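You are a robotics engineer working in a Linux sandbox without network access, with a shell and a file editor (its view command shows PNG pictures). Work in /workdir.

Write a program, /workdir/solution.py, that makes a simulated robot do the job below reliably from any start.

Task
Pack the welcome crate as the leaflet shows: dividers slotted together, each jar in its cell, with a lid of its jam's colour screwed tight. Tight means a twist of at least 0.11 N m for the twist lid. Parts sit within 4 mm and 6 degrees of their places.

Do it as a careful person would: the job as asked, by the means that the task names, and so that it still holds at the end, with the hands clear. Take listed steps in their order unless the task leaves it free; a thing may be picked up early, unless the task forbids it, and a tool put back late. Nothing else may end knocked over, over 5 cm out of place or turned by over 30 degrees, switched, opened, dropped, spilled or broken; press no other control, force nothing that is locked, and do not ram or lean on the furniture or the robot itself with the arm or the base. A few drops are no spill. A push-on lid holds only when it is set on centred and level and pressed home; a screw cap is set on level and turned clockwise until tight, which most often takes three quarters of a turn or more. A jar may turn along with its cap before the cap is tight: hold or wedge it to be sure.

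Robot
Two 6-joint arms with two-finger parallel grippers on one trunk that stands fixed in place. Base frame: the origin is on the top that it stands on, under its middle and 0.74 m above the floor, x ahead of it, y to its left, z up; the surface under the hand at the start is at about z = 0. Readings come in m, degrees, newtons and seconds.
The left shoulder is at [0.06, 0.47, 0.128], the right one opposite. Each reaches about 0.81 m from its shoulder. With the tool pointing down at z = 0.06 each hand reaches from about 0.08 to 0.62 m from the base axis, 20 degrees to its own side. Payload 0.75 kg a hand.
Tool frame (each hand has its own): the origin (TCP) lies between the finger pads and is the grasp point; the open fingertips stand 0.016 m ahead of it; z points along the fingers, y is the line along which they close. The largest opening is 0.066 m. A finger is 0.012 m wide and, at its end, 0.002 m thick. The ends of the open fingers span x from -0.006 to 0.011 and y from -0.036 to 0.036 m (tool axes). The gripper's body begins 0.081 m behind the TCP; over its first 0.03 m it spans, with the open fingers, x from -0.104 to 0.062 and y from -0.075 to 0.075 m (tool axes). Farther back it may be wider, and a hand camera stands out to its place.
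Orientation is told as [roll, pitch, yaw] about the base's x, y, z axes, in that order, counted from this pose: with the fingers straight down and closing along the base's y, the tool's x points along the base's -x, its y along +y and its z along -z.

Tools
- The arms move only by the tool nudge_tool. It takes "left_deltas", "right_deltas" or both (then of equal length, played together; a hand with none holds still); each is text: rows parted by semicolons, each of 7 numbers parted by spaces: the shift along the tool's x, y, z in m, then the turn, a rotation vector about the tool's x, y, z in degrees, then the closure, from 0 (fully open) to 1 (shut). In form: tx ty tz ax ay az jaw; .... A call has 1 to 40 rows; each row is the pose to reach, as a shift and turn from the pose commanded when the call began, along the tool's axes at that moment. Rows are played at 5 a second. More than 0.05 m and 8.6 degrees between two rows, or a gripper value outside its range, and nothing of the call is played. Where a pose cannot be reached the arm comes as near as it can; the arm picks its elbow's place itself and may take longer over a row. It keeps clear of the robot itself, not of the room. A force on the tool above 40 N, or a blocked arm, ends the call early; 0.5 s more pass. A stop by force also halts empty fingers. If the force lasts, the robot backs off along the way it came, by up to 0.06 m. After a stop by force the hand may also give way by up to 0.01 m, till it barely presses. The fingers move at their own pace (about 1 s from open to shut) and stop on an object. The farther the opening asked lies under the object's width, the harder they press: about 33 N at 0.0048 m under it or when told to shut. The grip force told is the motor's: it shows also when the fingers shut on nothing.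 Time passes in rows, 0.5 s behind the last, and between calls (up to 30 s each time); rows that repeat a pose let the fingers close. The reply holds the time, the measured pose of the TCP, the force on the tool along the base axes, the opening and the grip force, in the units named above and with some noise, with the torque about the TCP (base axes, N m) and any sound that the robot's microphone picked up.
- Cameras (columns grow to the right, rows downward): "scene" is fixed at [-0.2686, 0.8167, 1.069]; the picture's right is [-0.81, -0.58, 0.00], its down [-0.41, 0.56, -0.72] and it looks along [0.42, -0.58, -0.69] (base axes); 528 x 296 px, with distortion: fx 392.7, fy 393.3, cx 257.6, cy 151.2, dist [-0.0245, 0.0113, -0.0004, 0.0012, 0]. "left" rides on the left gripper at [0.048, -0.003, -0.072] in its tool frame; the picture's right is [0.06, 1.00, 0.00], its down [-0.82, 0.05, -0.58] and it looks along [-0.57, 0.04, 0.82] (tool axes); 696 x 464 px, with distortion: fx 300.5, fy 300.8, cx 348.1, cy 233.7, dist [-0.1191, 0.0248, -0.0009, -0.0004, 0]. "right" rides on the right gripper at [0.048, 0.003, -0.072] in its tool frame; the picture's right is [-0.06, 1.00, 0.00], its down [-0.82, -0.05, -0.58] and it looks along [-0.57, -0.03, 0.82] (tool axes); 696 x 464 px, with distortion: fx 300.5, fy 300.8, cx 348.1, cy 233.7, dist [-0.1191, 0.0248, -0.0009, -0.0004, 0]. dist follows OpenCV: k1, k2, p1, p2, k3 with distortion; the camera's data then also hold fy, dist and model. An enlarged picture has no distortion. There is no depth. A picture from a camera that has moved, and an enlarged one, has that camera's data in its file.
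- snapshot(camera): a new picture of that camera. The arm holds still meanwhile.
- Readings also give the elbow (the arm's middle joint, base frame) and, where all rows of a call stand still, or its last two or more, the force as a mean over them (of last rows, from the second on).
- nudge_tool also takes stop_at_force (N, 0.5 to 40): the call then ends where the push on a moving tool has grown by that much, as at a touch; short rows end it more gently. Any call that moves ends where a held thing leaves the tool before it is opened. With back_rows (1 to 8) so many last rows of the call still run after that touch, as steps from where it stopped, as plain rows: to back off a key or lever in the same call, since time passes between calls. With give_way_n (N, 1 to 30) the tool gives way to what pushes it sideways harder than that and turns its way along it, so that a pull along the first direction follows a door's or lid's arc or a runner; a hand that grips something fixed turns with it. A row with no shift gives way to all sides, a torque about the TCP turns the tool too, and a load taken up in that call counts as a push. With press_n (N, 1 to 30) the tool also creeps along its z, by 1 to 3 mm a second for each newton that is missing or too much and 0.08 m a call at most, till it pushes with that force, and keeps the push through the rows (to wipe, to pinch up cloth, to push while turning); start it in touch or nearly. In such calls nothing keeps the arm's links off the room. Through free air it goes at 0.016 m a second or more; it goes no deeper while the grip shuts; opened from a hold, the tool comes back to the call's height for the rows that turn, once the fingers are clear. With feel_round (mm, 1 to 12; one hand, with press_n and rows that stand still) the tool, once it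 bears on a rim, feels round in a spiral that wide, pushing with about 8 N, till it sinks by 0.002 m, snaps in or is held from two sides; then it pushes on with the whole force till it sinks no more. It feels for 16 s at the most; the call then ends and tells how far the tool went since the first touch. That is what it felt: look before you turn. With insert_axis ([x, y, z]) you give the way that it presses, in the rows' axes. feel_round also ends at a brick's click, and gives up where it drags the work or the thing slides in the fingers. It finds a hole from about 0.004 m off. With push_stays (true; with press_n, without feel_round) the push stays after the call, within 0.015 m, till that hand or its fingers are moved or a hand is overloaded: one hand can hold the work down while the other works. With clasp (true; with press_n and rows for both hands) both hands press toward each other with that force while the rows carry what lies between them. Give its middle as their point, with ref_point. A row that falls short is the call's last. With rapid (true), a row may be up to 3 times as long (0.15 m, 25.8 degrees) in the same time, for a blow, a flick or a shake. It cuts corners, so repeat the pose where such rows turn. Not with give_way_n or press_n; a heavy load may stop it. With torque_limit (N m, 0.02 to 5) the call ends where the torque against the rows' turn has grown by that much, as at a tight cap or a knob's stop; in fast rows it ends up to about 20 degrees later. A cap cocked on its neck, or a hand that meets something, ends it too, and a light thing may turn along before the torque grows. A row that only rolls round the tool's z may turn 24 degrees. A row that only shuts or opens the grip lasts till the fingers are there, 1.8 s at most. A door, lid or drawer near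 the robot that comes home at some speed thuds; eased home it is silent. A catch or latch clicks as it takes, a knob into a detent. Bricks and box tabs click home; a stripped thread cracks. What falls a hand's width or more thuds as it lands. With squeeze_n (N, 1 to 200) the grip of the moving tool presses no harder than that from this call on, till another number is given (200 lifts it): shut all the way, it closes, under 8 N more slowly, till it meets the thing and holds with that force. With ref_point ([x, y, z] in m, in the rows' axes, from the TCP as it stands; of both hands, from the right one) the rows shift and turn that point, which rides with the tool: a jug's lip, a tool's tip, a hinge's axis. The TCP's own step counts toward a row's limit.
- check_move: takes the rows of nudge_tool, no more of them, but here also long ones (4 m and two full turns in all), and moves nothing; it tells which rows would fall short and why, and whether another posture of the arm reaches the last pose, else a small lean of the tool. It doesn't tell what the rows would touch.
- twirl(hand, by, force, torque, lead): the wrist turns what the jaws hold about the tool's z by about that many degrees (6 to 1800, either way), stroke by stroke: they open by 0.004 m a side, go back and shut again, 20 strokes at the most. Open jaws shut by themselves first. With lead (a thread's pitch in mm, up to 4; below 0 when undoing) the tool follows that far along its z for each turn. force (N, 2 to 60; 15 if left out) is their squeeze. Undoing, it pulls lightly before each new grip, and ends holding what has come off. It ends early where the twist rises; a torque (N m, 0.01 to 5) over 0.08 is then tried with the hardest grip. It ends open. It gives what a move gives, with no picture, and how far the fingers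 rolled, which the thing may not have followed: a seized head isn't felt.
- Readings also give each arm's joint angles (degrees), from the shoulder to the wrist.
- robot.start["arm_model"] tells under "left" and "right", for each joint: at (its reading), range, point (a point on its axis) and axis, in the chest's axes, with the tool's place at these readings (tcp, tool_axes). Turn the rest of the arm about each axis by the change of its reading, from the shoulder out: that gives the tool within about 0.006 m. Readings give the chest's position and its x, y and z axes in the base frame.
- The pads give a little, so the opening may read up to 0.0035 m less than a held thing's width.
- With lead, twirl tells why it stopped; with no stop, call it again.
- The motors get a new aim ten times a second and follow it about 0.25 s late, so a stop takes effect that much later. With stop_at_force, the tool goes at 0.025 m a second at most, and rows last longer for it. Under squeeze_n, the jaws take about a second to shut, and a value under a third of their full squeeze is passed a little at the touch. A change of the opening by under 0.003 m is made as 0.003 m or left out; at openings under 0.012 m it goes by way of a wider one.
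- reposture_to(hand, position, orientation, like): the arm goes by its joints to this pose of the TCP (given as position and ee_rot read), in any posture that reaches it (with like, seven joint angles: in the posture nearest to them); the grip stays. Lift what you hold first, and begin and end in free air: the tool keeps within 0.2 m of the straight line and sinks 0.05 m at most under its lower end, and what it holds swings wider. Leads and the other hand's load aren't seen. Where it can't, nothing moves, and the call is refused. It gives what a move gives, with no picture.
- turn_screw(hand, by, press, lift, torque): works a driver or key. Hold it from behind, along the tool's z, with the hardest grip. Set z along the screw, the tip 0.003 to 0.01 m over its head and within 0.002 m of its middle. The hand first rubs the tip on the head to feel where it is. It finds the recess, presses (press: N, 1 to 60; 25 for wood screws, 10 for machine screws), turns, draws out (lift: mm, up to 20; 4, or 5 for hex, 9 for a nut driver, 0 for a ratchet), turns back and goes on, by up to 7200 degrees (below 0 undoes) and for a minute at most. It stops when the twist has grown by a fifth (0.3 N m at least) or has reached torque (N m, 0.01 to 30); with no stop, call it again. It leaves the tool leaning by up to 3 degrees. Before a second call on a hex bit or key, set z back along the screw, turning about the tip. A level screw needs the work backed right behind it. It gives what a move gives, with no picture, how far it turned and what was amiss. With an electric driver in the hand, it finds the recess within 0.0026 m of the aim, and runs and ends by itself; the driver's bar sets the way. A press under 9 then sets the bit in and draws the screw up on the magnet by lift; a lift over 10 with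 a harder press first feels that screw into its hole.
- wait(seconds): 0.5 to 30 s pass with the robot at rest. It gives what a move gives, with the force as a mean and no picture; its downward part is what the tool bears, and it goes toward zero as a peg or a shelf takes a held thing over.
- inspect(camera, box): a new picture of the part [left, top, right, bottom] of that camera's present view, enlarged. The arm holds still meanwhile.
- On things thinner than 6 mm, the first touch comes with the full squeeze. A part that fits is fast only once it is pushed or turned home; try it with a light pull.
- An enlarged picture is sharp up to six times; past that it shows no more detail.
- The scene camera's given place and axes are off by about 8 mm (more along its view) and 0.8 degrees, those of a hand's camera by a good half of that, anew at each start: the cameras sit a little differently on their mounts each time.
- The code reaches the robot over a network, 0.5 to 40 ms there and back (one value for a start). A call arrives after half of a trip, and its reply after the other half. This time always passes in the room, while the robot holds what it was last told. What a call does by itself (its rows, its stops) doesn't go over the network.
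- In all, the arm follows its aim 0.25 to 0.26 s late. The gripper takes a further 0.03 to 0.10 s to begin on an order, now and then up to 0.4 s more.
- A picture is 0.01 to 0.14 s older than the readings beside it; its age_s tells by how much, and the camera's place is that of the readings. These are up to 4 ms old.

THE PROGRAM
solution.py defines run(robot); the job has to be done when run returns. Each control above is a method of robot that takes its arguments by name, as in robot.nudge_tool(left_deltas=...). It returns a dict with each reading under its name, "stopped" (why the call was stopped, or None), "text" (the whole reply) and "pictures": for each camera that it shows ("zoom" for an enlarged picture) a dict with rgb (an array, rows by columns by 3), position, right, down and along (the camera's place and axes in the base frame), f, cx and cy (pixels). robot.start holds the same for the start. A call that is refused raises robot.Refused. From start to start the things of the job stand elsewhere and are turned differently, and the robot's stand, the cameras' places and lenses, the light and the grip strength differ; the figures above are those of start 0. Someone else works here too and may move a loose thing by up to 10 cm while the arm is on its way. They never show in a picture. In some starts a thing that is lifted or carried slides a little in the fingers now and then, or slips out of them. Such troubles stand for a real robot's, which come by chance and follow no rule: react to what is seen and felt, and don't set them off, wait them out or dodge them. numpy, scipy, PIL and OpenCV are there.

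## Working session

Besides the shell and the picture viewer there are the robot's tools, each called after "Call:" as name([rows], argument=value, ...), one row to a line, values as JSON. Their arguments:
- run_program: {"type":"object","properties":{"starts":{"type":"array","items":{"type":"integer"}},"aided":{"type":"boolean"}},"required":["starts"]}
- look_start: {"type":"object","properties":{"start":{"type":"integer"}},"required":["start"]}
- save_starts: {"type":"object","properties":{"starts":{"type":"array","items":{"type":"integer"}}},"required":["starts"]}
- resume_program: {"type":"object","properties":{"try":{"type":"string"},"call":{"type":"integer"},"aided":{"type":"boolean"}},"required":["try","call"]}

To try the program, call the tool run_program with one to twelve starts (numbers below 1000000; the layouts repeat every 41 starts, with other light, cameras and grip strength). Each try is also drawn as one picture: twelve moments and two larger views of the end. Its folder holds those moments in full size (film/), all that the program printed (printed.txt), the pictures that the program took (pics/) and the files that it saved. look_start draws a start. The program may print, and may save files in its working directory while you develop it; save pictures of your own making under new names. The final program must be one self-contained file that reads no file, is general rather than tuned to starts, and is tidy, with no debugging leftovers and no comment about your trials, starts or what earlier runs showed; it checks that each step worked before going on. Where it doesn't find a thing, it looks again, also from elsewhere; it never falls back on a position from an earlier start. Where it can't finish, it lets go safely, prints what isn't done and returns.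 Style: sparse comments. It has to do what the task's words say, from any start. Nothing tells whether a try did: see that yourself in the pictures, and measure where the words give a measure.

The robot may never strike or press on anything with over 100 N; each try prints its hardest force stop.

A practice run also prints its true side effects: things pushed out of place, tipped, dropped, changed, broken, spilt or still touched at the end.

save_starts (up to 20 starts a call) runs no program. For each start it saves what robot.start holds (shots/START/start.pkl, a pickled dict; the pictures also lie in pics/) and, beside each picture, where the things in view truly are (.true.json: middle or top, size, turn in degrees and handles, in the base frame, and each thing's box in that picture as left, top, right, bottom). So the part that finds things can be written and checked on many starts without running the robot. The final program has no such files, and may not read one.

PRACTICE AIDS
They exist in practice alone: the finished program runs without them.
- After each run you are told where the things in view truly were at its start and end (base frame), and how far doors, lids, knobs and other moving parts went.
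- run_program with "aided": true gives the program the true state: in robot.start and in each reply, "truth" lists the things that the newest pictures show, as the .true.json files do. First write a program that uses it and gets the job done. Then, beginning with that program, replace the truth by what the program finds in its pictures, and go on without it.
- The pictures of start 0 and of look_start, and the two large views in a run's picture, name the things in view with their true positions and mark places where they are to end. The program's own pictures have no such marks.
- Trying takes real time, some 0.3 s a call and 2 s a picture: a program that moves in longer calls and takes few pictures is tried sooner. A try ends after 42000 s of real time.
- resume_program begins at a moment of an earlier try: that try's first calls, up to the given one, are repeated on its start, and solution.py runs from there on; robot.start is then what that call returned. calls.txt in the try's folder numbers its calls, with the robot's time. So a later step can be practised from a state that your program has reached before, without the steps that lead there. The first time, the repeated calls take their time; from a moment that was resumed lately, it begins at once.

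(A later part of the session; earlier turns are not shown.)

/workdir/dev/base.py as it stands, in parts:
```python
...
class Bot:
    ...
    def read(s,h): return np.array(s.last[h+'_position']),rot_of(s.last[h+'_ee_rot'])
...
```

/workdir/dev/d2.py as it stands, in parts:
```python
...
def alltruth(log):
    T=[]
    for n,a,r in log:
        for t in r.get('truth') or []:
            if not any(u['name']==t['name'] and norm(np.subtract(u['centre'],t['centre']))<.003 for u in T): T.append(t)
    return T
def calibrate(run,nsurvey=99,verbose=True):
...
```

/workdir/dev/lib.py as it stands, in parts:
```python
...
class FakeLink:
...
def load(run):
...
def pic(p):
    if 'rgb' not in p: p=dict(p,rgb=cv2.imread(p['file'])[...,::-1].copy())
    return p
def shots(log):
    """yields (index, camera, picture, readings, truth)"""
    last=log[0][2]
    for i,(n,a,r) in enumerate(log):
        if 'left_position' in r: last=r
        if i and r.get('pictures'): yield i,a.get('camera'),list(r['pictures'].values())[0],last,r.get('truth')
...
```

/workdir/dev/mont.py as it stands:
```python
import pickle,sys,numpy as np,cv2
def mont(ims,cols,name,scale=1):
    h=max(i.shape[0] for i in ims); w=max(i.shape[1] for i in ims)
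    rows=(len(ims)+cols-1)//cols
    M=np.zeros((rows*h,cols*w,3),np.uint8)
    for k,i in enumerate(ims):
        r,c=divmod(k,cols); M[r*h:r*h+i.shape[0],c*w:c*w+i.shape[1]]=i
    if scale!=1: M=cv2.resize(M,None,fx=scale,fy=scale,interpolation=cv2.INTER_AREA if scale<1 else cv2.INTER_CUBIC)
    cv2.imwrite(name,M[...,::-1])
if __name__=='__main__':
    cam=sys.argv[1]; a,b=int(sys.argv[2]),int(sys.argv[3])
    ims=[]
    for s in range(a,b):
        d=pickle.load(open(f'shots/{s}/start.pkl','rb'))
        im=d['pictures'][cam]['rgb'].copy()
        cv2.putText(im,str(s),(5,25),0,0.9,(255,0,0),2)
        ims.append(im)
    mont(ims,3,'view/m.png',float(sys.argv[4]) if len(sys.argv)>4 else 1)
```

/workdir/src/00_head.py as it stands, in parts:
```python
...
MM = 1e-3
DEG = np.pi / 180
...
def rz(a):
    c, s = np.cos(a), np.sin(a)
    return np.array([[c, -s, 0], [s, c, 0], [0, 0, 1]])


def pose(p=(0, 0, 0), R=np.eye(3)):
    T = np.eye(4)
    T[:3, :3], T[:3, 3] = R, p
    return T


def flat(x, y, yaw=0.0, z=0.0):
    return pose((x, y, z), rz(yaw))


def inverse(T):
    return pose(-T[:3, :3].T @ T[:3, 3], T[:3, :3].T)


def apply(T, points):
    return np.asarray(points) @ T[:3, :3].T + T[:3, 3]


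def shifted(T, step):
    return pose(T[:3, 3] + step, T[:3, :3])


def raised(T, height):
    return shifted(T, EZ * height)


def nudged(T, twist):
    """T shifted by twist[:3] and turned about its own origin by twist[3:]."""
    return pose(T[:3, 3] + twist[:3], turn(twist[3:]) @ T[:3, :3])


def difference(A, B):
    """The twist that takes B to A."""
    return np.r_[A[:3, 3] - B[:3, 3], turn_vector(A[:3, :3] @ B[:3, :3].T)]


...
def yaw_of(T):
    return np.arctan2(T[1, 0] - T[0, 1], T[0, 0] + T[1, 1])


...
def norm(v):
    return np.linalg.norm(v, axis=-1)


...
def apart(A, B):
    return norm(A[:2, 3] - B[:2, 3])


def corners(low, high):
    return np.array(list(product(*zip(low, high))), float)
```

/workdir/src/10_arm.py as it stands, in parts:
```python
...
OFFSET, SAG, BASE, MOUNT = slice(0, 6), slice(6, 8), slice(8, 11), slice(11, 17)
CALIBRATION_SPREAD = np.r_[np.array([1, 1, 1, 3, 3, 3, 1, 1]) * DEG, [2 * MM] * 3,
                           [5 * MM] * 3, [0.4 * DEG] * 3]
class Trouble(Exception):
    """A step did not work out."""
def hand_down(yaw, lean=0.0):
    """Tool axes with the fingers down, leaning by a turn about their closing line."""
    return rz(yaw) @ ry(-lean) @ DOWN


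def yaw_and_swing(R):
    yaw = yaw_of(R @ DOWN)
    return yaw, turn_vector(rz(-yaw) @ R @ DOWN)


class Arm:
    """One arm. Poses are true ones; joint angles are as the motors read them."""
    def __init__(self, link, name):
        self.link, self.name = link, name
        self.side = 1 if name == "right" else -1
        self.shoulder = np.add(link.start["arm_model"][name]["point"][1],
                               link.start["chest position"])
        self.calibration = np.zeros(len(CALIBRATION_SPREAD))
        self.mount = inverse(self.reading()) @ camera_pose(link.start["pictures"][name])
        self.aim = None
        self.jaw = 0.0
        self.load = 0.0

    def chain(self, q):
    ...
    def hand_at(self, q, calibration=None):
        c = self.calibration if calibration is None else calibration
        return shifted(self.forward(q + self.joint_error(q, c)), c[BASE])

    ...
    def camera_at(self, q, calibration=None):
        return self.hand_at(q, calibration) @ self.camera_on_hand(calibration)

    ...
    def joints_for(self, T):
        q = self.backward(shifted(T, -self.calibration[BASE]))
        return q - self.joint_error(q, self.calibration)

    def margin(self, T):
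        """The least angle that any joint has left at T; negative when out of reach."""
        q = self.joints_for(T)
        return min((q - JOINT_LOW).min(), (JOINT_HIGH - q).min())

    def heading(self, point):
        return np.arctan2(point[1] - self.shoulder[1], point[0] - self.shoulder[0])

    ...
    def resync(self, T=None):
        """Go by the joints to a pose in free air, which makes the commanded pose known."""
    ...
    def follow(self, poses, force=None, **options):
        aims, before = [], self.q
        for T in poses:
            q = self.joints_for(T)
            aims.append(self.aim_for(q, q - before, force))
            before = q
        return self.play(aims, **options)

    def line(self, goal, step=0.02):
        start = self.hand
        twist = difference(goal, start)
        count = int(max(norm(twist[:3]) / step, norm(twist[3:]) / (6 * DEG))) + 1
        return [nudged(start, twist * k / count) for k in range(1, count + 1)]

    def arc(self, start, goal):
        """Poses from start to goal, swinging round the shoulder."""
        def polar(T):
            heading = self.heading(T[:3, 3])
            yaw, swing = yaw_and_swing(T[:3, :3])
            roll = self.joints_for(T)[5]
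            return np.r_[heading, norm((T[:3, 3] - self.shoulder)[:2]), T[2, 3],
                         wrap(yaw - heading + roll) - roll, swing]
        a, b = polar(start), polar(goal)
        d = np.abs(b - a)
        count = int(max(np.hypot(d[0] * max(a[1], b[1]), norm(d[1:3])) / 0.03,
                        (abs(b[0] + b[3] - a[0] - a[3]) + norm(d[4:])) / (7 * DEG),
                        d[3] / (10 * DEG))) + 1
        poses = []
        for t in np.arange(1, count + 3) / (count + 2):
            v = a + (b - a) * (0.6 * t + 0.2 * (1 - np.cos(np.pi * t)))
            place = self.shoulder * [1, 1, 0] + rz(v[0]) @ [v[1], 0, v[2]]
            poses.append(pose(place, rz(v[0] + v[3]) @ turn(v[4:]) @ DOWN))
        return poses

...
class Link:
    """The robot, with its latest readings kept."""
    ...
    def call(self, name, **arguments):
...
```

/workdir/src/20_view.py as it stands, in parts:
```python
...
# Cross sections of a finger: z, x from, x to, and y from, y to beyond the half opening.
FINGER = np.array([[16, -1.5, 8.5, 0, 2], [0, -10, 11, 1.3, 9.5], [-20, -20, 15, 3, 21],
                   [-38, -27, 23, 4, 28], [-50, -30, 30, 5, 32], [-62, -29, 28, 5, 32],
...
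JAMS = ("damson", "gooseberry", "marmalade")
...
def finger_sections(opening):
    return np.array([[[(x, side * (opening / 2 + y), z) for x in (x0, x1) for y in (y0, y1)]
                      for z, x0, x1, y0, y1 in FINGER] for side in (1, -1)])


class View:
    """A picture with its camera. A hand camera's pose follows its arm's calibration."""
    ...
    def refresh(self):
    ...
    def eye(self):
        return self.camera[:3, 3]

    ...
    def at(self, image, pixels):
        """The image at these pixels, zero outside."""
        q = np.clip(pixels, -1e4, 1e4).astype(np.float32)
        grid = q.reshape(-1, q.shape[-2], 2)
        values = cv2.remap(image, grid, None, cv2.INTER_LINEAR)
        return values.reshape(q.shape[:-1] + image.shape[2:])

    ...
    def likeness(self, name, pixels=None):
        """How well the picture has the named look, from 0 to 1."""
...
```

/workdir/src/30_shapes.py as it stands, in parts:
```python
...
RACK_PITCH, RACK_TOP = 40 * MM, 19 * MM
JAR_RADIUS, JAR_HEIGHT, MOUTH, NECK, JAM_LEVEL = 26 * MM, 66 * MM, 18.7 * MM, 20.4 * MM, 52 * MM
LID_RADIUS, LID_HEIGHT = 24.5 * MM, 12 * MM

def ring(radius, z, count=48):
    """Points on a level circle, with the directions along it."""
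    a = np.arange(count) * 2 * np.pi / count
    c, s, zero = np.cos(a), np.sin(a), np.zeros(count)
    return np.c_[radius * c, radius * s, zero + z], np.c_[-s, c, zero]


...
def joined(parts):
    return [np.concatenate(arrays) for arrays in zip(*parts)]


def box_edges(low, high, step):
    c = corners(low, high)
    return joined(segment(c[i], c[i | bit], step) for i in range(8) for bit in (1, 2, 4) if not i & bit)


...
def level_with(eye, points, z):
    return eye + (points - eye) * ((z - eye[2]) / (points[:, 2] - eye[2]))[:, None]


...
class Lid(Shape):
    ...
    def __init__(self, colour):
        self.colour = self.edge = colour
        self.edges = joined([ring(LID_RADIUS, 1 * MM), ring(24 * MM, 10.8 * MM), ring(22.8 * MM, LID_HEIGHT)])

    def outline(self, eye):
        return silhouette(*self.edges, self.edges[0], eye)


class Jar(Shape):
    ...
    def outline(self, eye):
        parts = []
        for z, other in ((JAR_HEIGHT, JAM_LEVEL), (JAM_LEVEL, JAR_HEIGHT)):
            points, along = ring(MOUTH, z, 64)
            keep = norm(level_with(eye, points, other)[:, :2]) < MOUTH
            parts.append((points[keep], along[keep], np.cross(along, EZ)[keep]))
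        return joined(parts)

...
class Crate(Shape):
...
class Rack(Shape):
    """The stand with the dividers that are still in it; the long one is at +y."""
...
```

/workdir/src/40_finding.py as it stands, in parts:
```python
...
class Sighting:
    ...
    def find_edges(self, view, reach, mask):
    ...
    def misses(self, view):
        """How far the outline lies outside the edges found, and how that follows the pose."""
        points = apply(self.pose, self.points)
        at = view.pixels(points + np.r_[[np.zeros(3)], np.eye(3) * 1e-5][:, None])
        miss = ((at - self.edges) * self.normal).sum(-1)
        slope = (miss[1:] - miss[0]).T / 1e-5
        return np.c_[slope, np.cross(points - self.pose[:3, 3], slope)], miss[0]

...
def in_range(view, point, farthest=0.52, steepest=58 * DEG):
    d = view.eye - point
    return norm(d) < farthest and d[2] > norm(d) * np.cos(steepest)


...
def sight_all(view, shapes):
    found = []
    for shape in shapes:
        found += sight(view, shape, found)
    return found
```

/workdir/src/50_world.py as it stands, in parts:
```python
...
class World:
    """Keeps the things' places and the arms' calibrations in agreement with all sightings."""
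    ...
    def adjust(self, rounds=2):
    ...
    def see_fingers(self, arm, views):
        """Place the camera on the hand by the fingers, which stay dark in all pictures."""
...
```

```bash
cd /workdir && python - <<'E'
s=open('src/30_shapes.py').read()
s=s.replace("JAR_RADIUS, JAR_HEIGHT, MOUTH, NECK, JAM_LEVEL = 26 * MM, 66 * MM, 18.7 * MM, 20.4 * MM, 52 * MM",
"JAR_RADIUS, JAR_HEIGHT, NECK = 26 * MM, 66 * MM, 21 * MM\nMOUTH, JAM = np.array([18.75, 65.7]) * MM, np.array([19.8, 54]) * MM")
s=s.replace('''        for z, other in ((JAR_HEIGHT, JAM_LEVEL), (JAM_LEVEL, JAR_HEIGHT)):
            points, along = ring(MOUTH, z, 64)
            keep = norm(level_with(eye, points, other)[:, :2]) < MOUTH''','''        for circle, (radius, z) in ((MOUTH, JAM), (JAM, MOUTH)):
            points, along = ring(*circle, 64)
            keep = norm(level_with(eye, points, z)[:, :2]) < radius''')
s=s.replace("joined([ring(LID_RADIUS, 1 * MM), ring(24 * MM, 10.8 * MM), ring(22.8 * MM, LID_HEIGHT)])","joined(ring(r * MM, z * MM) for r, z in ((24.3, 0.3), (24, 11.2), (23.1, 12)))")
s=s.replace("LID_RADIUS, LID_HEIGHT = 24.5 * MM","LID_RADIUS, LID_HEIGHT = 24.3 * MM")
open('src/30_shapes.py','w').write(s)
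s=open('src/10_arm.py').read()
s=s.replace("np.array([1, 1, 1, 3, 3, 3, 1, 1]) * DEG, [2 * MM] * 3,","np.array([1, .4, .5, 3, 1.5, 3, .4, .6]) * DEG, [1 * MM, 1 * MM, 0.6 * MM],")
open('src/10_arm.py','w').write(s)
E
cd dev && cat > d5.py <<'E'
from lib import *
A=[]
for run in sorted(glob.glob('/workdir/runs/010_*')):
    log=load(run); S=list(shots(log)); link=FakeLink(log[0][2])
    for cam in('left','right'):
        a=Arm(link,cam); W=World([a]); vs=[View(pic(p),a) for i,c,p,last,tr in S if c==cam][:6]; W.see_fingers(a,vs); s=W.fingers[0]
        v=View(dict(vs[0].picture,rgb=np.max([v.rgb for v in vs],0))); v.camera=a.mount
        s.find_edges(v,6,v.open); m=s.misses(v)[1]
        if len(m)==len(s.shape.outline(v.eye)[0]): A.append(m); P=s.points
A=np.array(A); print(len(A))
for p,m,d in list(zip(P,A.mean(0),A.std(0)))[::2]: print(p*1e3,'%.2f %.2f'%(m,d))
E
python d5.py
```

```text
16
[-0.59 33.   16.  ] -0.50 0.27
[ 1.23 33.   16.  ] -0.43 0.29
[ 3.05 33.   16.  ] -0.38 0.30
[ 4.86 33.   16.  ] -0.36 0.35
[ 6.68 33.   16.  ] -0.35 0.41
[ 8.64 35.42 15.11] 0.60 0.18
[ 8.92 36.25 13.33] 0.46 0.14
[ 9.19 37.08 11.56] 0.35 0.13
[ 9.47 37.92  9.78] 0.22 0.11
[ 9.75 38.75  8.  ] 0.15 0.08
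[10.03 39.58  6.22] 0.02 0.07
[10.31 40.42  4.44] -0.09 0.08
[10.58 41.25  2.67] -0.23 0.15
[10.86 42.08  0.89] -0.34 0.15
[-2.39 33.14 14.32] 0.03 0.26
[-3.29 33.27 12.63] 0.51 0.25
[-4.18 33.41 10.95] 0.99 0.27
[-5.08 33.55  9.26] 1.49 0.33
[-5.97 33.68  7.58] 1.96 0.36
[-6.87 33.82  5.89] 2.46 0.41
[-7.76 33.96  4.21] 2.92 0.39
[-8.66 34.09  2.53] 3.50 0.46
[-9.55 34.23  0.84] 4.04 0.54
[  0.32 -33.    16.  ] -0.30 0.47
[  2.14 -33.    16.  ] -0.26 0.33
[  3.95 -33.    16.  ] -0.21 0.27
[  5.77 -33.    16.  ] -0.21 0.17
[  7.59 -33.    16.  ] -0.20 0.10
[  8.78 -35.83  14.22] 0.49 0.09
[  9.06 -36.67  12.44] 0.40 0.11
[  9.33 -37.5   10.67] 0.28 0.10
[  9.61 -38.33   8.89] 0.16 0.12
[  9.89 -39.17   7.11] 0.06 0.12
[ 10.17 -40.     5.33] -0.05 0.11
[ 10.44 -40.83   3.56] -0.20 0.14
[ 10.72 -41.67   1.78] -0.27 0.17
[ -1.95 -33.07  15.16] -0.03 0.21
[ -2.84 -33.21  13.47] 0.25 0.45
[ -3.74 -33.34  11.79] 0.58 1.19
[ -4.63 -33.48  10.11] 0.92 1.80
[ -5.53 -33.62   8.42] 1.68 0.87
[ -6.42 -33.75   6.74] 2.27 0.39
[ -7.32 -33.89   5.05] 2.27 2.16
[ -8.21 -34.03   3.37] 2.76 2.23
[ -9.11 -34.16   1.68] 3.36 1.94
```

```bash
cd /workdir && sed -i 's/FINGER = np.array(\[\[16, -1.5, 8.5, 0, 2\], \[0, -10, 11, 1.3, 9.5\]/FINGER = np.array([[16, -1.7, 8.35, 0, 2.3], [0, -6.3, 11.2, 1.5, 9.5]/' src/20_view.py && cd dev && python d5.py | awk 'NR%3==2'; export OMP_NUM_THREADS=1 OPENBLAS_NUM_THREADS=1
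python d2.py 6 010_start2 010_start8 010_start10 010_start12 > /tmp/a.txt & python d2.py 6 010_start17 010_start24 010_start30 010_start36 > /tmp/b.txt; wait; cat /tmp/a.txt /tmp/b.txt | sed 's/np.float64//g'
```

```text
[-0.79 33.   16.  ] 0.10 0.09
[ 4.7 33.  16. ] 0.22 0.12
[ 8.82 36.5  13.33] 0.12 0.11
[ 9.77 38.9   8.  ] -0.07 0.09
[10.72 41.3   2.67] -0.33 0.16
[-2.78 33.35 12.24] 0.03 0.12
[-4.41 33.88  6.59] -0.50 0.18
[-6.03 34.41  0.94] -1.14 0.27
[  3.78 -33.    16.  ] 0.21 0.18
[  8.67 -36.1   14.22] 0.16 0.10
[  9.62 -38.5    8.89] -0.04 0.07
[ 10.57 -40.9    3.56] -0.28 0.09
[ -2.51 -33.26  13.18] 0.09 0.11
[ -4.14 -33.79   7.53] -0.36 0.16
[ -5.76 -34.32   1.88] -1.05 0.19
010_start2 12s fingers [((1.0), (1.5)), ((1.0), (1.9))]
   left [-0.57 -0.05  0.1   1.31 -0.16  1.97] [-0.02 -0.03] [-0.05 -0.13 -0.1 ] [ 0.56 -1.69  2.26] [-0.13 -0.14  0.15]
   right [-0.06  0.16 -0.26 -0.21  1.4   2.71] [ 0.19 -0.14] [0.05 0.13 0.18] [-0.52 -2.71  1.78] [ 0.18 -0.58  0.05]
   j2(-0.7,-0.9)e2.1 c6(-2.1,-1.3)e1.3 j8(-2.3,-0.5)e1.0 j4(-0.9,-0.2)e4.0 j6(-1.7,0.6)e1.4 j2(-3.3,-0.9)e1.2 j2(-0.0,0.9)e2.8 l2(-6.0,-1.4)e2.3 l2(-4.9,-0.1)e2.4 r2(-4.1,-2.4)e1.6 l3(-2.8,-2.3)e1.5 l2(-4.5,0.3)e4.1 l2(-4.7,-0.0)e2.8 l1(-3.8,-1.0)e0.9
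010_start8 17s fingers [((1.0), (1.6)), ((1.0), (2.2))]
   left [-0.26  0.22 -0.66 -1.05 -1.4  -2.18] [-0.23 -0.01] [0.04 0.38 0.12] [ 1.02  3.79 -0.02] [-0.02  0.22 -0.22]
   right [ 1.25 -0.08  0.42 -4.07 -0.76 -0.46] [0.05 0.14] [-0.04 -0.38 -0.17] [-7.87  0.8   2.11] [0.29 0.21 0.08]
   j3(6.6,-3.0)e2.9 j2(6.1,-2.8)e3.4 j3(5.9,-1.5)e2.2 c6(3.3,-4.2)e2.4 j3(5.5,-5.0)e4.0 j1(6.7,-3.5)e4.5 j4(4.1,-4.7)e1.8 l3(2.0,-2.3)e3.6 l3(4.1,-4.0)e3.6 l2(1.4,-3.3)e3.2 l1(3.5,-2.0)e1.7 r1(2.0,-5.3)e2.2 l2(1.2,-4.4)e4.2
010_start10 12s fingers [((1.0), (1.6)), ((1.0), (2.4))]
   left [-0.02 -0.13 -0.15 -2.   -1.03  5.15] [-0.16  0.39] [-0.09  1.24  0.1 ] [ 1.65 -0.19  0.91] [-0.52  0.13 -0.11]
   right [-0.76 -0.25  0.18  0.6   1.69  0.26] [0.57 0.28] [ 0.09 -1.24  0.07] [ 4.52 -0.79  3.89] [-0.22  0.03 -0.06]
   j3(3.8,-2.4)e2.0 j1(4.1,-0.6)e1.8 j2(2.4,-4.1)e2.3 j2(2.5,-4.2)e2.4 j1(0.8,-5.3)e1.0 l6(-1.1,-4.5)e1.5 l8(-1.4,-2.4)e2.6 l3(-0.9,-3.3)e1.3 l8(-2.2,-0.7)e3.3 l2(0.9,-3.8)e1.6 r4(-2.4,-4.0)e1.8 c5(0.0,-1.1)e2.1 l4(-2.2,-1.1)e5.5 j1(2.1,-2.5)e2.2
010_start12 12s fingers [((1.0), (1.4)), ((1.0), (1.0))]
   left [-1.22  0.17 -0.47  3.33 -0.28 -2.08] [-0.23 -0.08] [-0.12 -0.76  0.19] [ 6.21  3.41 -3.03] [-0.1   0.25 -0.12]
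   right [-0.84  0.05 -0.3   2.06  0.87  0.99] [-0.02 -0.12] [0.12 0.76 0.16] [ 9.38 -4.69 -1.06] [0.28 0.38 0.46]
   j8(-0.3,2.0)e1.4 j7(0.7,2.3)e2.0 j3(0.3,2.4)e1.6 j3(0.7,2.2)e2.1 j6(-0.4,3.7)e5.6 j2(0.5,3.7)e4.7 l2(-0.8,1.2)e2.6 l3(-2.2,2.4)e3.9 r2(0.3,0.5)e1.7 c3(-0.4,1.2)e2.7 l3(-0.6,2.2)e1.8 l2(-3.2,3.1)e5.1 l2(-2.1,2.6)e3.8
010_start17 13s fingers [((1.0), (1.9)), ((1.0), (1.9))]
   left [ 0.81 -0.33 -0.09 -1.95 -0.09 -2.79] [-0.35  0.03] [0.01 0.62 0.01] [-2.78 -0.49  3.23] [0.04 0.26 0.54]
   right [-0.51 -0.19 -0.2   0.7   1.22 -0.22] [-0.25  0.05] [-0.01 -0.62  0.09] [ 1.18 -1.64  2.18] [-0.47 -0.16  0.56]
   j1(-0.3,0.1)e1.8 j2(1.6,-0.7)e2.7 j4(1.1,-0.7)e2.0 c7(-0.2,-0.6)e1.6 j4(0.4,0.0)e1.4 j7(-0.2,-0.1)e1.4 j1(0.2,0.5)e3.5 l3(-2.8,-1.4)e1.7 l3(-1.6,0.7)e2.4 r2(-1.6,-1.6)e2.1 l2(-0.9,-0.6)e1.7 l3(-0.6,-1.3)e1.5 l3(-0.8,-0.8)e1.1
010_start24 15s fingers [((1.0), (2.2)), ((1.0), (1.5))]
   left [ 0.47 -0.06  0.02 -1.89  0.11 -0.7 ] [-0.    0.34] [0.06 1.46 0.38] [-2.2  -2.39 -0.82] [-0.38  0.01 -0.03]
   right [ 0.14 -0.32  0.26  0.03 -0.05  0.49] [-0.18  0.34] [-0.06 -1.46 -0.11] [2.5  3.12 3.57] [0.14 0.13 0.04]
   j2(0.5,-0.8)e1.3 j3(-0.3,-0.2)e1.5 j2(0.6,-0.4)e1.4 j2(0.7,-0.4)e5.1 j2(0.1,-0.2)e2.0 j2(1.1,-1.1)e5.5 l4(-1.3,-0.4)e3.1 l7(-1.7,-2.0)e6.0 l3(-0.5,-0.9)e0.9 r5(0.0,-1.4)e1.4 c6(-0.5,-0.5)e2.3 l2(-1.9,-1.7)e1.4 l4(-1.4,-1.5)e1.8 l2(-3.6,-1.3)e4.2
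010_start30 16s fingers [((1.0), (1.8)), ((1.0), (1.8))]
   left [-0.74 -0.02  0.34  2.24 -0.33 -1.64] [-0.11  0.  ] [ 0.05  0.16 -0.19] [-2.19  1.5   0.23] [ 0.36  0.25 -0.46]
   right [ 1.3   0.26 -0.09 -2.86 -0.33  0.01] [ 0.17 -0.19] [-0.05 -0.16 -0.04] [-4.29  2.98  5.82] [ 0.06  0.09 -0.29]
   j2(-1.0,2.0)e2.6 c6(0.2,-0.2)e1.3 j3(0.5,1.8)e5.4 j7(-0.4,-0.0)e1.5 j1(-1.7,1.0)e6.6 j2(-1.1,2.4)e4.8 l2(0.9,-1.0)e2.2 l2(1.1,-0.7)e1.9 l1(0.5,-1.7)e2.1 r2(0.8,0.4)e2.4 l3(0.3,-0.3)e2.0 l2(0.5,-0.1)e3.3 l2(-1.3,-0.9)e5.4
010_start36 17s fingers [((1.0), (1.7)), ((1.0), (1.5))]
   left [-2.2   0.15  0.13  5.89  0.23  0.57] [-0.19  0.1 ] [-0.15 -0.57  0.02] [-0.4  -0.63 -2.66] [-0.08 -0.03  0.14]
   right [ 0.28  0.24 -0.33 -0.86  1.68 -2.41] [-0.16 -0.23] [0.15 0.57 0.  ] [ 0.7   4.39 -1.75] [ 0.12  0.25 -0.3 ]
   j2(-1.6,3.0)e3.1 c6(-2.8,2.9)e1.5 j4(-2.0,3.3)e3.5 j2(-2.0,2.8)e3.1 j3(-3.6,3.5)e5.9 j2(-2.4,4.2)e4.5 l1(-2.2,-2.3)e6.1 l2(-2.6,3.4)e2.0 r2(-3.1,1.0)e1.9 l3(-3.1,2.5)e2.9 l3(-3.8,1.7)e3.0 l2(-4.6,2.3)e4.8 l2(-4.6,1.3)e2.7
```

```bash
cd /workdir && sed -i 's/\[0, -6.3, 11.2, 1.5, 9.5\]/[0, -6.9, 11.3, 1.5, 9.5]/' src/20_view.py
cat > src/55_room.py <<'E'


# ---------------------------------------------------------------- free space

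CELL = 5 * MM
GRID = np.stack([*np.mgrid[-0.2:0.95:CELL, -0.8:0.8:CELL], np.zeros((230, 320))], -1)
LEAFLET_HALF, LEAFLET_HEIGHT, LEAFLET_SLOPE = np.array([0.097, 0.21]), 0.265, 26 * DEG
POLE_RADIUS, PLATE_RADIUS = 0.05, 0.105


def hand_points(opening):
    """Points that cover the fingers, the camera and the body, in the tool frame."""
    sections = finger_sections(opening)
    sections = np.concatenate([sections, (sections[:, 1:] + sections[:, :-1]) / 2], 1)
    middles = (sections[:, :, :2] + sections[:, :, 2:]) / 2
    blocks = (((26, -24, -95), (70, 24, -58)), ((-104, -32, -135), (62, 32, -83)),
              ((-30, -75, -125), (30, 75, -81)), ((-45, -45, -230), (45, 45, -135)))
    return np.concatenate([sections.reshape(-1, 3), middles.reshape(-1, 3)] + [
        np.r_[corners(low, high), box_edges(low, high, 25)[0]] * MM for low, high in blocks])


def outside(excess):
    """Signed distance from how far a point lies beyond each pair of faces."""
    return norm(np.maximum(excess, 0)) + np.minimum(excess.max(-1), 0)


def from_cylinder(points, centre, radius, height):
    return outside(np.stack([norm(points[..., :2] - centre[:2]) - radius, points[..., 2] - height], -1))


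def from_block(points, T, half, height):
    return outside(np.abs(apply(inverse(T), points)) - np.r_[half, height])


def from_thing(points, thing):
    if thing.kind == "crate":
        return from_block(points, thing.pose, CRATE_HALF, CRATE_HEIGHT)
    if thing.kind == "rack":
        gaps = [from_block(points, thing.pose @ flat(0, slot * RACK_PITCH), (length / 2, THICK / 2), CRATE_HEIGHT)
                for slot, length in thing.shape.holds.items()]
        return np.min(gaps + [from_block(points, thing.pose, (0.042, 0.057), RACK_TOP)], 0)
    if thing.kind == "jar":
        return np.minimum(from_cylinder(points, thing.place, JAR_RADIUS, 0.052),
                          from_cylinder(points, thing.place, LID_RADIUS, JAR_HEIGHT + 3 * MM))
    return from_cylinder(points, thing.place, LID_RADIUS, LID_HEIGHT)


class Room:
    """Where the table is bare, and how near points come to what stands on it."""

    def __init__(self, world):
        self.world, self.leaflet = world, None
        self.bare = np.zeros(GRID.shape[:2], np.float32)
        self.unseen = np.ones(GRID.shape[:2])

    def take_in(self, view):
        pixels = view.pixels(GRID)
        shown = (view.at(view.open, pixels) > 0) & in_range(view, GRID, 0.75, 68 * DEG)
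        self.bare = np.maximum(self.bare, view.likeness("table", pixels) * shown)
        self.unseen[shown & in_range(view, GRID, 0.48, 50 * DEG)] *= 0.3

    def find_leaflet(self):
        """The leaflet faces the robot; its foot is a wide notch in the bare table."""
        half = 52
        x, y = np.mgrid[-half:half + 1, -half:half + 1] * CELL
        best = 0.0
        for yaw in np.arange(-30, 31, 1.5) * DEG:
            local = np.stack([x, y], -1) @ rz(yaw)[:2, :2]
            depth = (np.abs(local) - LEAFLET_HALF).max(-1)
            front = (local[..., 0] < 0.02) * 1.0
            inner, outer = (front * (depth * side > 0) * (depth * side < 0.02) for side in (-1, 1))
            score = (cv2.filter2D(1 - self.bare, -1, inner / inner.sum())
                     * cv2.filter2D(self.bare, -1, outer / outer.sum()))
            if score.max() > best:
                best, T = score.max(), flat(*GRID.reshape(-1, 3)[score.argmax(), :2], yaw)
        self.leaflet = T if best > 0.55 else None
        return best

    def from_fixtures(self, points):
        gaps = [from_cylinder(points, np.zeros(2), POLE_RADIUS, 1.0)]
        for arm in self.world.arms:
            gaps += [from_cylinder(points, arm.shoulder, PLATE_RADIUS, 0.02),
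                     from_cylinder(points, arm.shoulder, 0.075, 0.17)]
        if self.leaflet is None:
            return np.min(gaps + [0.54 + points[..., 2] / 2 - points[..., 0]], 0)
        x, y, z = np.moveaxis(apply(inverse(self.leaflet), points), -1, 0)
        face = z * np.sin(LEAFLET_SLOPE) - (x + LEAFLET_HALF[0]) * np.cos(LEAFLET_SLOPE)
        gaps += [outside(np.stack([face, np.abs(y) - LEAFLET_HALF[1], z - LEAFLET_HEIGHT], -1)),
                 LEAFLET_HALF[0] + 0.03 - x]
        return np.min(gaps, 0)

    def gaps(self, points, ignore=()):
        """Each point's distance from everything but the table; fixtures count as nearer."""
        return np.min([self.from_fixtures(points) - 8 * MM]
                      + [from_thing(points, t) for t in self.world.things if t not in ignore], 0)
E
python - <<'E'
s=open('/workdir/src/40_finding.py').read()
s=s.replace('''    return norm(d) < farthest and d[2] > norm(d) * np.cos(steepest)''','''    return (norm(d) < farthest) & (d[..., 2] > norm(d) * np.cos(steepest))''')
open('/workdir/src/40_finding.py','w').write(s)
E
cd dev && cat > d6.py <<'E'
from d2 import *
ims=[]
for run in sys.argv[2:]:
    log,arms,W,V=calibrate(run,6); R=Room(W)
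    for n in V:
        for v in V[n][:6]: v.refresh(); R.take_in(v)
    b=R.find_leaflet(); print(run,b,R.leaflet[:2,3],yaw_of(R.leaflet)/DEG,[(t['centre'],t['yaw']) for t in alltruth(log) if 'leaf' in t['name']])
    g=R.gaps(GRID)
    im=np.dstack([R.bare*200,R.bare*200,R.unseen*255]).astype(np.uint8); im[np.abs(g)<.003]=(255,0,0); ims.append(im[::-1,::-1])
mont(ims,4,f'/tmp/{sys.argv[1]}.png',1.3)
E
export OMP_NUM_THREADS=1 OPENBLAS_NUM_THREADS=1
python d6.py a 010_start2 010_start8 010_start10 010_start12 > /tmp/a.txt & python d6.py b 010_start17 010_start24 010_start30 010_start36 > /tmp/b.txt; wait; cat /tmp/a.txt /tmp/b.txt; python -c "
import cv2,numpy as np; cv2.imwrite('/workdir/view/m.png',np.vstack([cv2.imread('/tmp/a.png'),cv2.imread('/tmp/b.png')]))"
```

```text
010_start2 0.91603434 [ 0.66 -0.12] -4.5 []
010_start8 0.8901348 [0.61 0.03] 0.0 [([0.599, 0.036, 0.133], -88.0)]
010_start10 0.9227344 [0.66 0.19] 0.0 []
010_start12 0.7522916 [ 0.66 -0.07] -3.0 []
010_start17 0.9515389 [ 0.62 -0.03] -4.5 [([0.619, -0.027, 0.133], -94.0)]
010_start24 0.8549354 [0.64 0.25] 1.5 []
010_start30 0.8853104 [0.64 0.15] -3.0 []
010_start36 0.8588976 [0.61 0.18] -3.0 []
```

View /workdir/view/m.png

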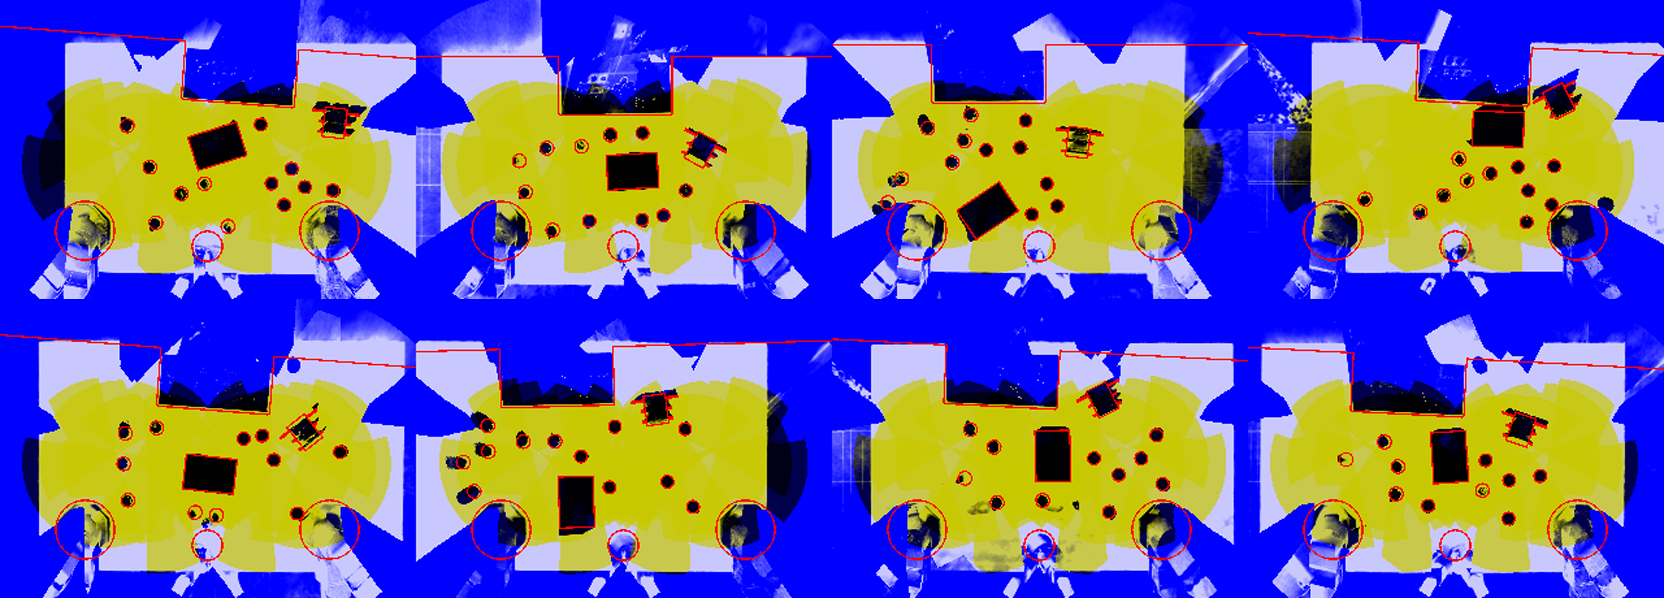

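```bash
cd /workdir && cat > src/60_worker.py <<'E'


# ---------------------------------------------------------------- moving and looking

TRAVEL_HEIGHT = 0.175
# Postures of the right arm, mirrored for the left: heading, reach, roll, lean, height.
PARK = (10, .28, 0, 0, .26)
SURVEY = ((10, .25, -110, 0, .28), (20, .33, -45, 12, .3), (45, .36, 0, 8, .3), (60, .36, 35, 0, .26),
          (45, .38, 80, 0, .3), (45, .3, 150, 0, .3))
WANTED = {("crate", "wood"): 1, ("rack", "brown"): 1, **{key: 2 for key in product(("jar", "lid"), JAMS)}}


def posture(arm, heading, reach, roll, lean, height):
    place = arm.shoulder * [1, 1, 0] + rz(arm.side * heading * DEG) @ [reach, 0, height]
    return pose(place, hand_down(arm.side * (heading + roll) * DEG, lean * DEG))


def within_reach(arm, T):
    """T, drawn toward the shoulder as far as it takes to reach it."""
    inward = -rz(arm.heading(T[:3, 3]))[:, 0]
    for step in np.arange(0, 0.2, 0.005):
        if arm.margin(shifted(T, inward * step)) > 0.5 * DEG:
            return shifted(T, inward * step)
    return T


class Worker:
    """Moves one hand at a time over the table and keeps track of what its camera sees."""

    def __init__(self, robot):
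        self.link = Link(robot)
        self.arms = [Arm(self.link, name) for name in ("left", "right")]
        self.world = World(self.arms)
        self.room = Room(self.world)
        self.crate_shape, self.rack_shape = Crate(), Rack()
        self.parked = set()

    def shapes(self):
        shapes = [self.crate_shape] + [kind(jam) for kind in (Jar, Lid) for jam in JAMS]
        return shapes + [self.rack_shape] * bool(self.rack_shape.holds)

    def gap(self, poses, points, ignore=()):
        return self.room.gaps(np.concatenate([apply(T, points) for T in poses]), ignore).min()

    def route(self, arm, goal):
        """A way to goal: up, across clear of everything, and down."""
        start = arm.hand
        if apart(start, goal) < 0.03 and norm(difference(goal, start)[3:]) < 12 * DEG:
            return line(start, goal)
        up, over = (within_reach(arm, raised(T, max(TRAVEL_HEIGHT - T[2, 3], 0))) for T in (start, goal))
        points = np.r_[hand_points(arm.width), arm.carried]

        def inner(T):
            place = arm.shoulder * [1, 1, 0] + rz(arm.heading(T[:3, 3])) @ [0.3, 0, 0.24]
            return pose(place, hand_down(yaw_and_swing(T[:3, :3])[0]))

        needed = min(0.025, self.gap([up, over], points) - 2 * MM)
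        for stops in ([up, over], [up, inner(up), over], [up, inner(over), over],
                      [up, inner(up), inner(over), over]):
            across = [within_reach(arm, T) for a, b in zip(stops, stops[1:]) for T in arm.arc(a, b)]
            if min(map(arm.margin, across)) > -DEG and self.gap(across, points) > needed:
                break
        return line(start, up) + across + line(over, goal)

    def travel(self, arm, goal):
        for other in self.arms:
            if other is not arm:
                self.park(other)
        self.parked.discard(arm)
        self.go(arm, goal)

    def go(self, arm, goal):
        for _ in range(3):
            if arm.follow(self.route(arm, goal)) and apart(arm.hand, goal) < 0.015:
                return
            arm.resync()
        raise Trouble(f"the {arm.name} arm could not get to {np.round(goal[:3, 3], 2)}")

    def park(self, arm):
        if arm not in self.parked:
            self.go(arm, posture(arm, *PARK))
            self.parked.add(arm)

    def picture(self, arm):
        """A picture taken with the arm at rest."""
        for _ in range(4):
            before = arm.hand
            self.link.call("wait", seconds=0.5)
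            if norm(difference(arm.hand, before) * [1, 1, 1, .2, .2, .2]) < 0.5 * MM:
                break
        return View(self.link.call("snapshot", camera=arm.name)["pictures"][arm.name], arm)

    def survey(self):
        views = []
        for arm in self.arms:
            arm.resync()
            self.park(arm)
        for arm in self.arms:
            for entry in SURVEY:
                self.travel(arm, posture(arm, *entry))
                views.append(self.picture(arm))
            if not self.world.see_fingers(arm, views[-len(SURVEY):]):
                print(f"The {arm.name} camera shows its fingers badly.")
        self.world.adjust()
        for gate, rounds in ((0.065, 5), (0.025, 4)):
            self.world.things = []
            for view in views:
                view.refresh()
                for sighting in sight_all(view, self.shapes()):
                    self.world.add(sighting, gate)
            self.world.adjust(rounds)
        for view in views:
            view.refresh()
            self.room.take_in(view)
        self.room.find_leaflet()
E
python - <<'E'
s=open('/workdir/src/10_arm.py').read()
i=s.index('    def line(self'); j=s.index('    def arc(')
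s=s[:i]+s[j:]
s=s.replace('''def yaw_and_swing(R):''','''def line(start, goal, step=0.025):
    twist = difference(goal, start)
    count = int(max(norm(twist[:3]) / step, norm(twist[3:]) / (6 * DEG)) + 0.98)
    return [nudged(start, twist * k / count) for k in range(1, count + 1)] or [goal]


def yaw_and_swing(R):''')
s=s.replace("        self.load = 0.0\n","        self.load, self.carried = 0.0, np.zeros((0, 3))\n")
open('/workdir/src/10_arm.py','w').write(s)
E
cd dev && cat > d7.py <<'E'
from d2 import *
for run in sys.argv[1:]:
    log,arms,W,V=calibrate(run); full={n:a.calibration for n,a in arms.items()}
    log,arms,W,V=calibrate(run,6)
    for k,(n,a) in enumerate(arms.items()):
        o=[]
        for e in((50,.45,0,0,.06),(50,.45,90,0,.06),(20,.25,-60,0,.03)):
            T=posture(a,*e); q=a.joints_for(T); q2=a.joints_for(raised(T,.06))
            f=lambda c: np.r_[(inverse(a.camera_at(q2,c))@a.hand_at(q,c))[:3,3]*1e3,a.hand_at(q,c)[2,3]*1e3,a.hand_at(q,c)[2,:2]/DEG]
            J=np.array([(f(a.calibration+d)-f(a.calibration))/1e-6 for d in np.eye(17)*1e-6]).T; C=W.covariance[17*k:17*k+17,17*k:17*k+17]
            o.append((f(full[n])-f(a.calibration),np.sqrt(np.diag(J@C@J.T))))
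        print(run,n,*[x[0] for x in o],'sd',o[0][1])
E
export OMP_NUM_THREADS=1 OPENBLAS_NUM_THREADS=1
python d7.py 010_start2 010_start8 010_start10 > /tmp/a.txt & python d7.py 010_start17 010_start24 010_start30  > /tmp/b.txt; wait; cat /tmp/a.txt /tmp/b.txt
```

```text
010_start2 left [-0.17 -0.07  0.07 -0.2   0.14  0.09] [-0.05  0.03  0.14 -0.2   0.09 -0.14] [ 0.09 -0.33  0.05 -0.31  0.05  0.23] sd [0.26 0.36 0.32 0.75 0.12 0.09]
010_start2 right [-0.24 -0.24 -0.09  0.22 -0.11  0.04] [ 0.1  -0.07  0.03  0.22 -0.04 -0.11] [-0.59 -0.07 -0.11 -0.51  0.02  0.02] sd [0.24 0.36 0.33 0.72 0.12 0.06]
010_start8 left [ 0.26 -0.54  0.07 -1.27  0.16 -0.12] [-0.33 -0.36  0.2  -1.27 -0.12 -0.16] [ 1.09 -0.45  0.13 -1.37  0.2   0.16] sd [0.26 0.37 0.34 0.79 0.11 0.07]
010_start8 right [-0.34 -0.23  0.31  0.16  0.07  0.19] [-0.02 -0.37  0.21  0.16 -0.19  0.07] [-0.43 -0.04  0.42  0.33  0.15  0.03] sd [0.34 0.39 0.36 0.99 0.16 0.14]
010_start10 left [ 0.1  -0.36  0.08 -0.82  0.05 -0.03] [-0.26 -0.16  0.21 -0.82 -0.03 -0.05] [ 0.67 -0.34  0.13 -0.76  0.07  0.08] sd [0.23 0.35 0.31 0.7  0.09 0.06]
010_start10 right [ 0.09  0.13  0.01  0.72 -0.02 -0.01] [-0.12 -0.02 -0.09  0.72  0.01 -0.02] [ 0.4   0.04  0.06  0.18  0.05 -0.1 ] sd [0.29 0.39 0.36 0.72 0.11 0.07]
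010_start17 left [-0.34 -0.41  0.01 -1.04  0.07  0.2 ] [-0.45  0.07  0.35 -1.04  0.2  -0.07] [ 0.39 -0.61 -0.12 -0.64 -0.1   0.14] sd [0.25 0.38 0.33 0.77 0.12 0.08]
010_start17 right [-0.11  0.11  0.14 -1.24  0.21 -0.01] [-0.23  0.03  0.09 -1.24  0.01  0.21] [-0.09 -0.09  0.24 -0.59  0.12 -0.23] sd [0.23 0.36 0.33 0.74 0.11 0.05]
010_start24 left [ 0.03  0.11  0.08  0.7  -0.01 -0.01] [ 0.2  -0.04 -0.02  0.7  -0.01  0.01] [-0.17  0.04  0.08 -0.12  0.06  0.09] sd [0.25 0.37 0.32 0.77 0.11 0.1 ]
010_start24 right [-0.47 -0.46 -0.27 -0.95 -0.09  0.15] [ 0.23 -0.27 -0.14 -0.95 -0.15 -0.09] [-1.17 -0.23 -0.14 -1.09  0.08  0.11] sd [0.24 0.37 0.33 0.66 0.09 0.06]
010_start30 left [-0.27 -0.13  0.22 -1.14  0.35  0.09] [ 0.09 -0.21  0.16 -1.14  0.09 -0.35] [-0.63 -0.2   0.07  0.99 -0.05  0.06] sd [0.29 0.38 0.35 0.84 0.15 0.11]
010_start30 right [-0.35 -0.06  0.16 -0.05  0.07  0.16] [-0.08 -0.19  0.06 -0.05 -0.16  0.07] [-0.52  0.03  0.28 -0.7   0.23 -0.13] sd [0.26 0.36 0.33 0.74 0.12 0.08]
```

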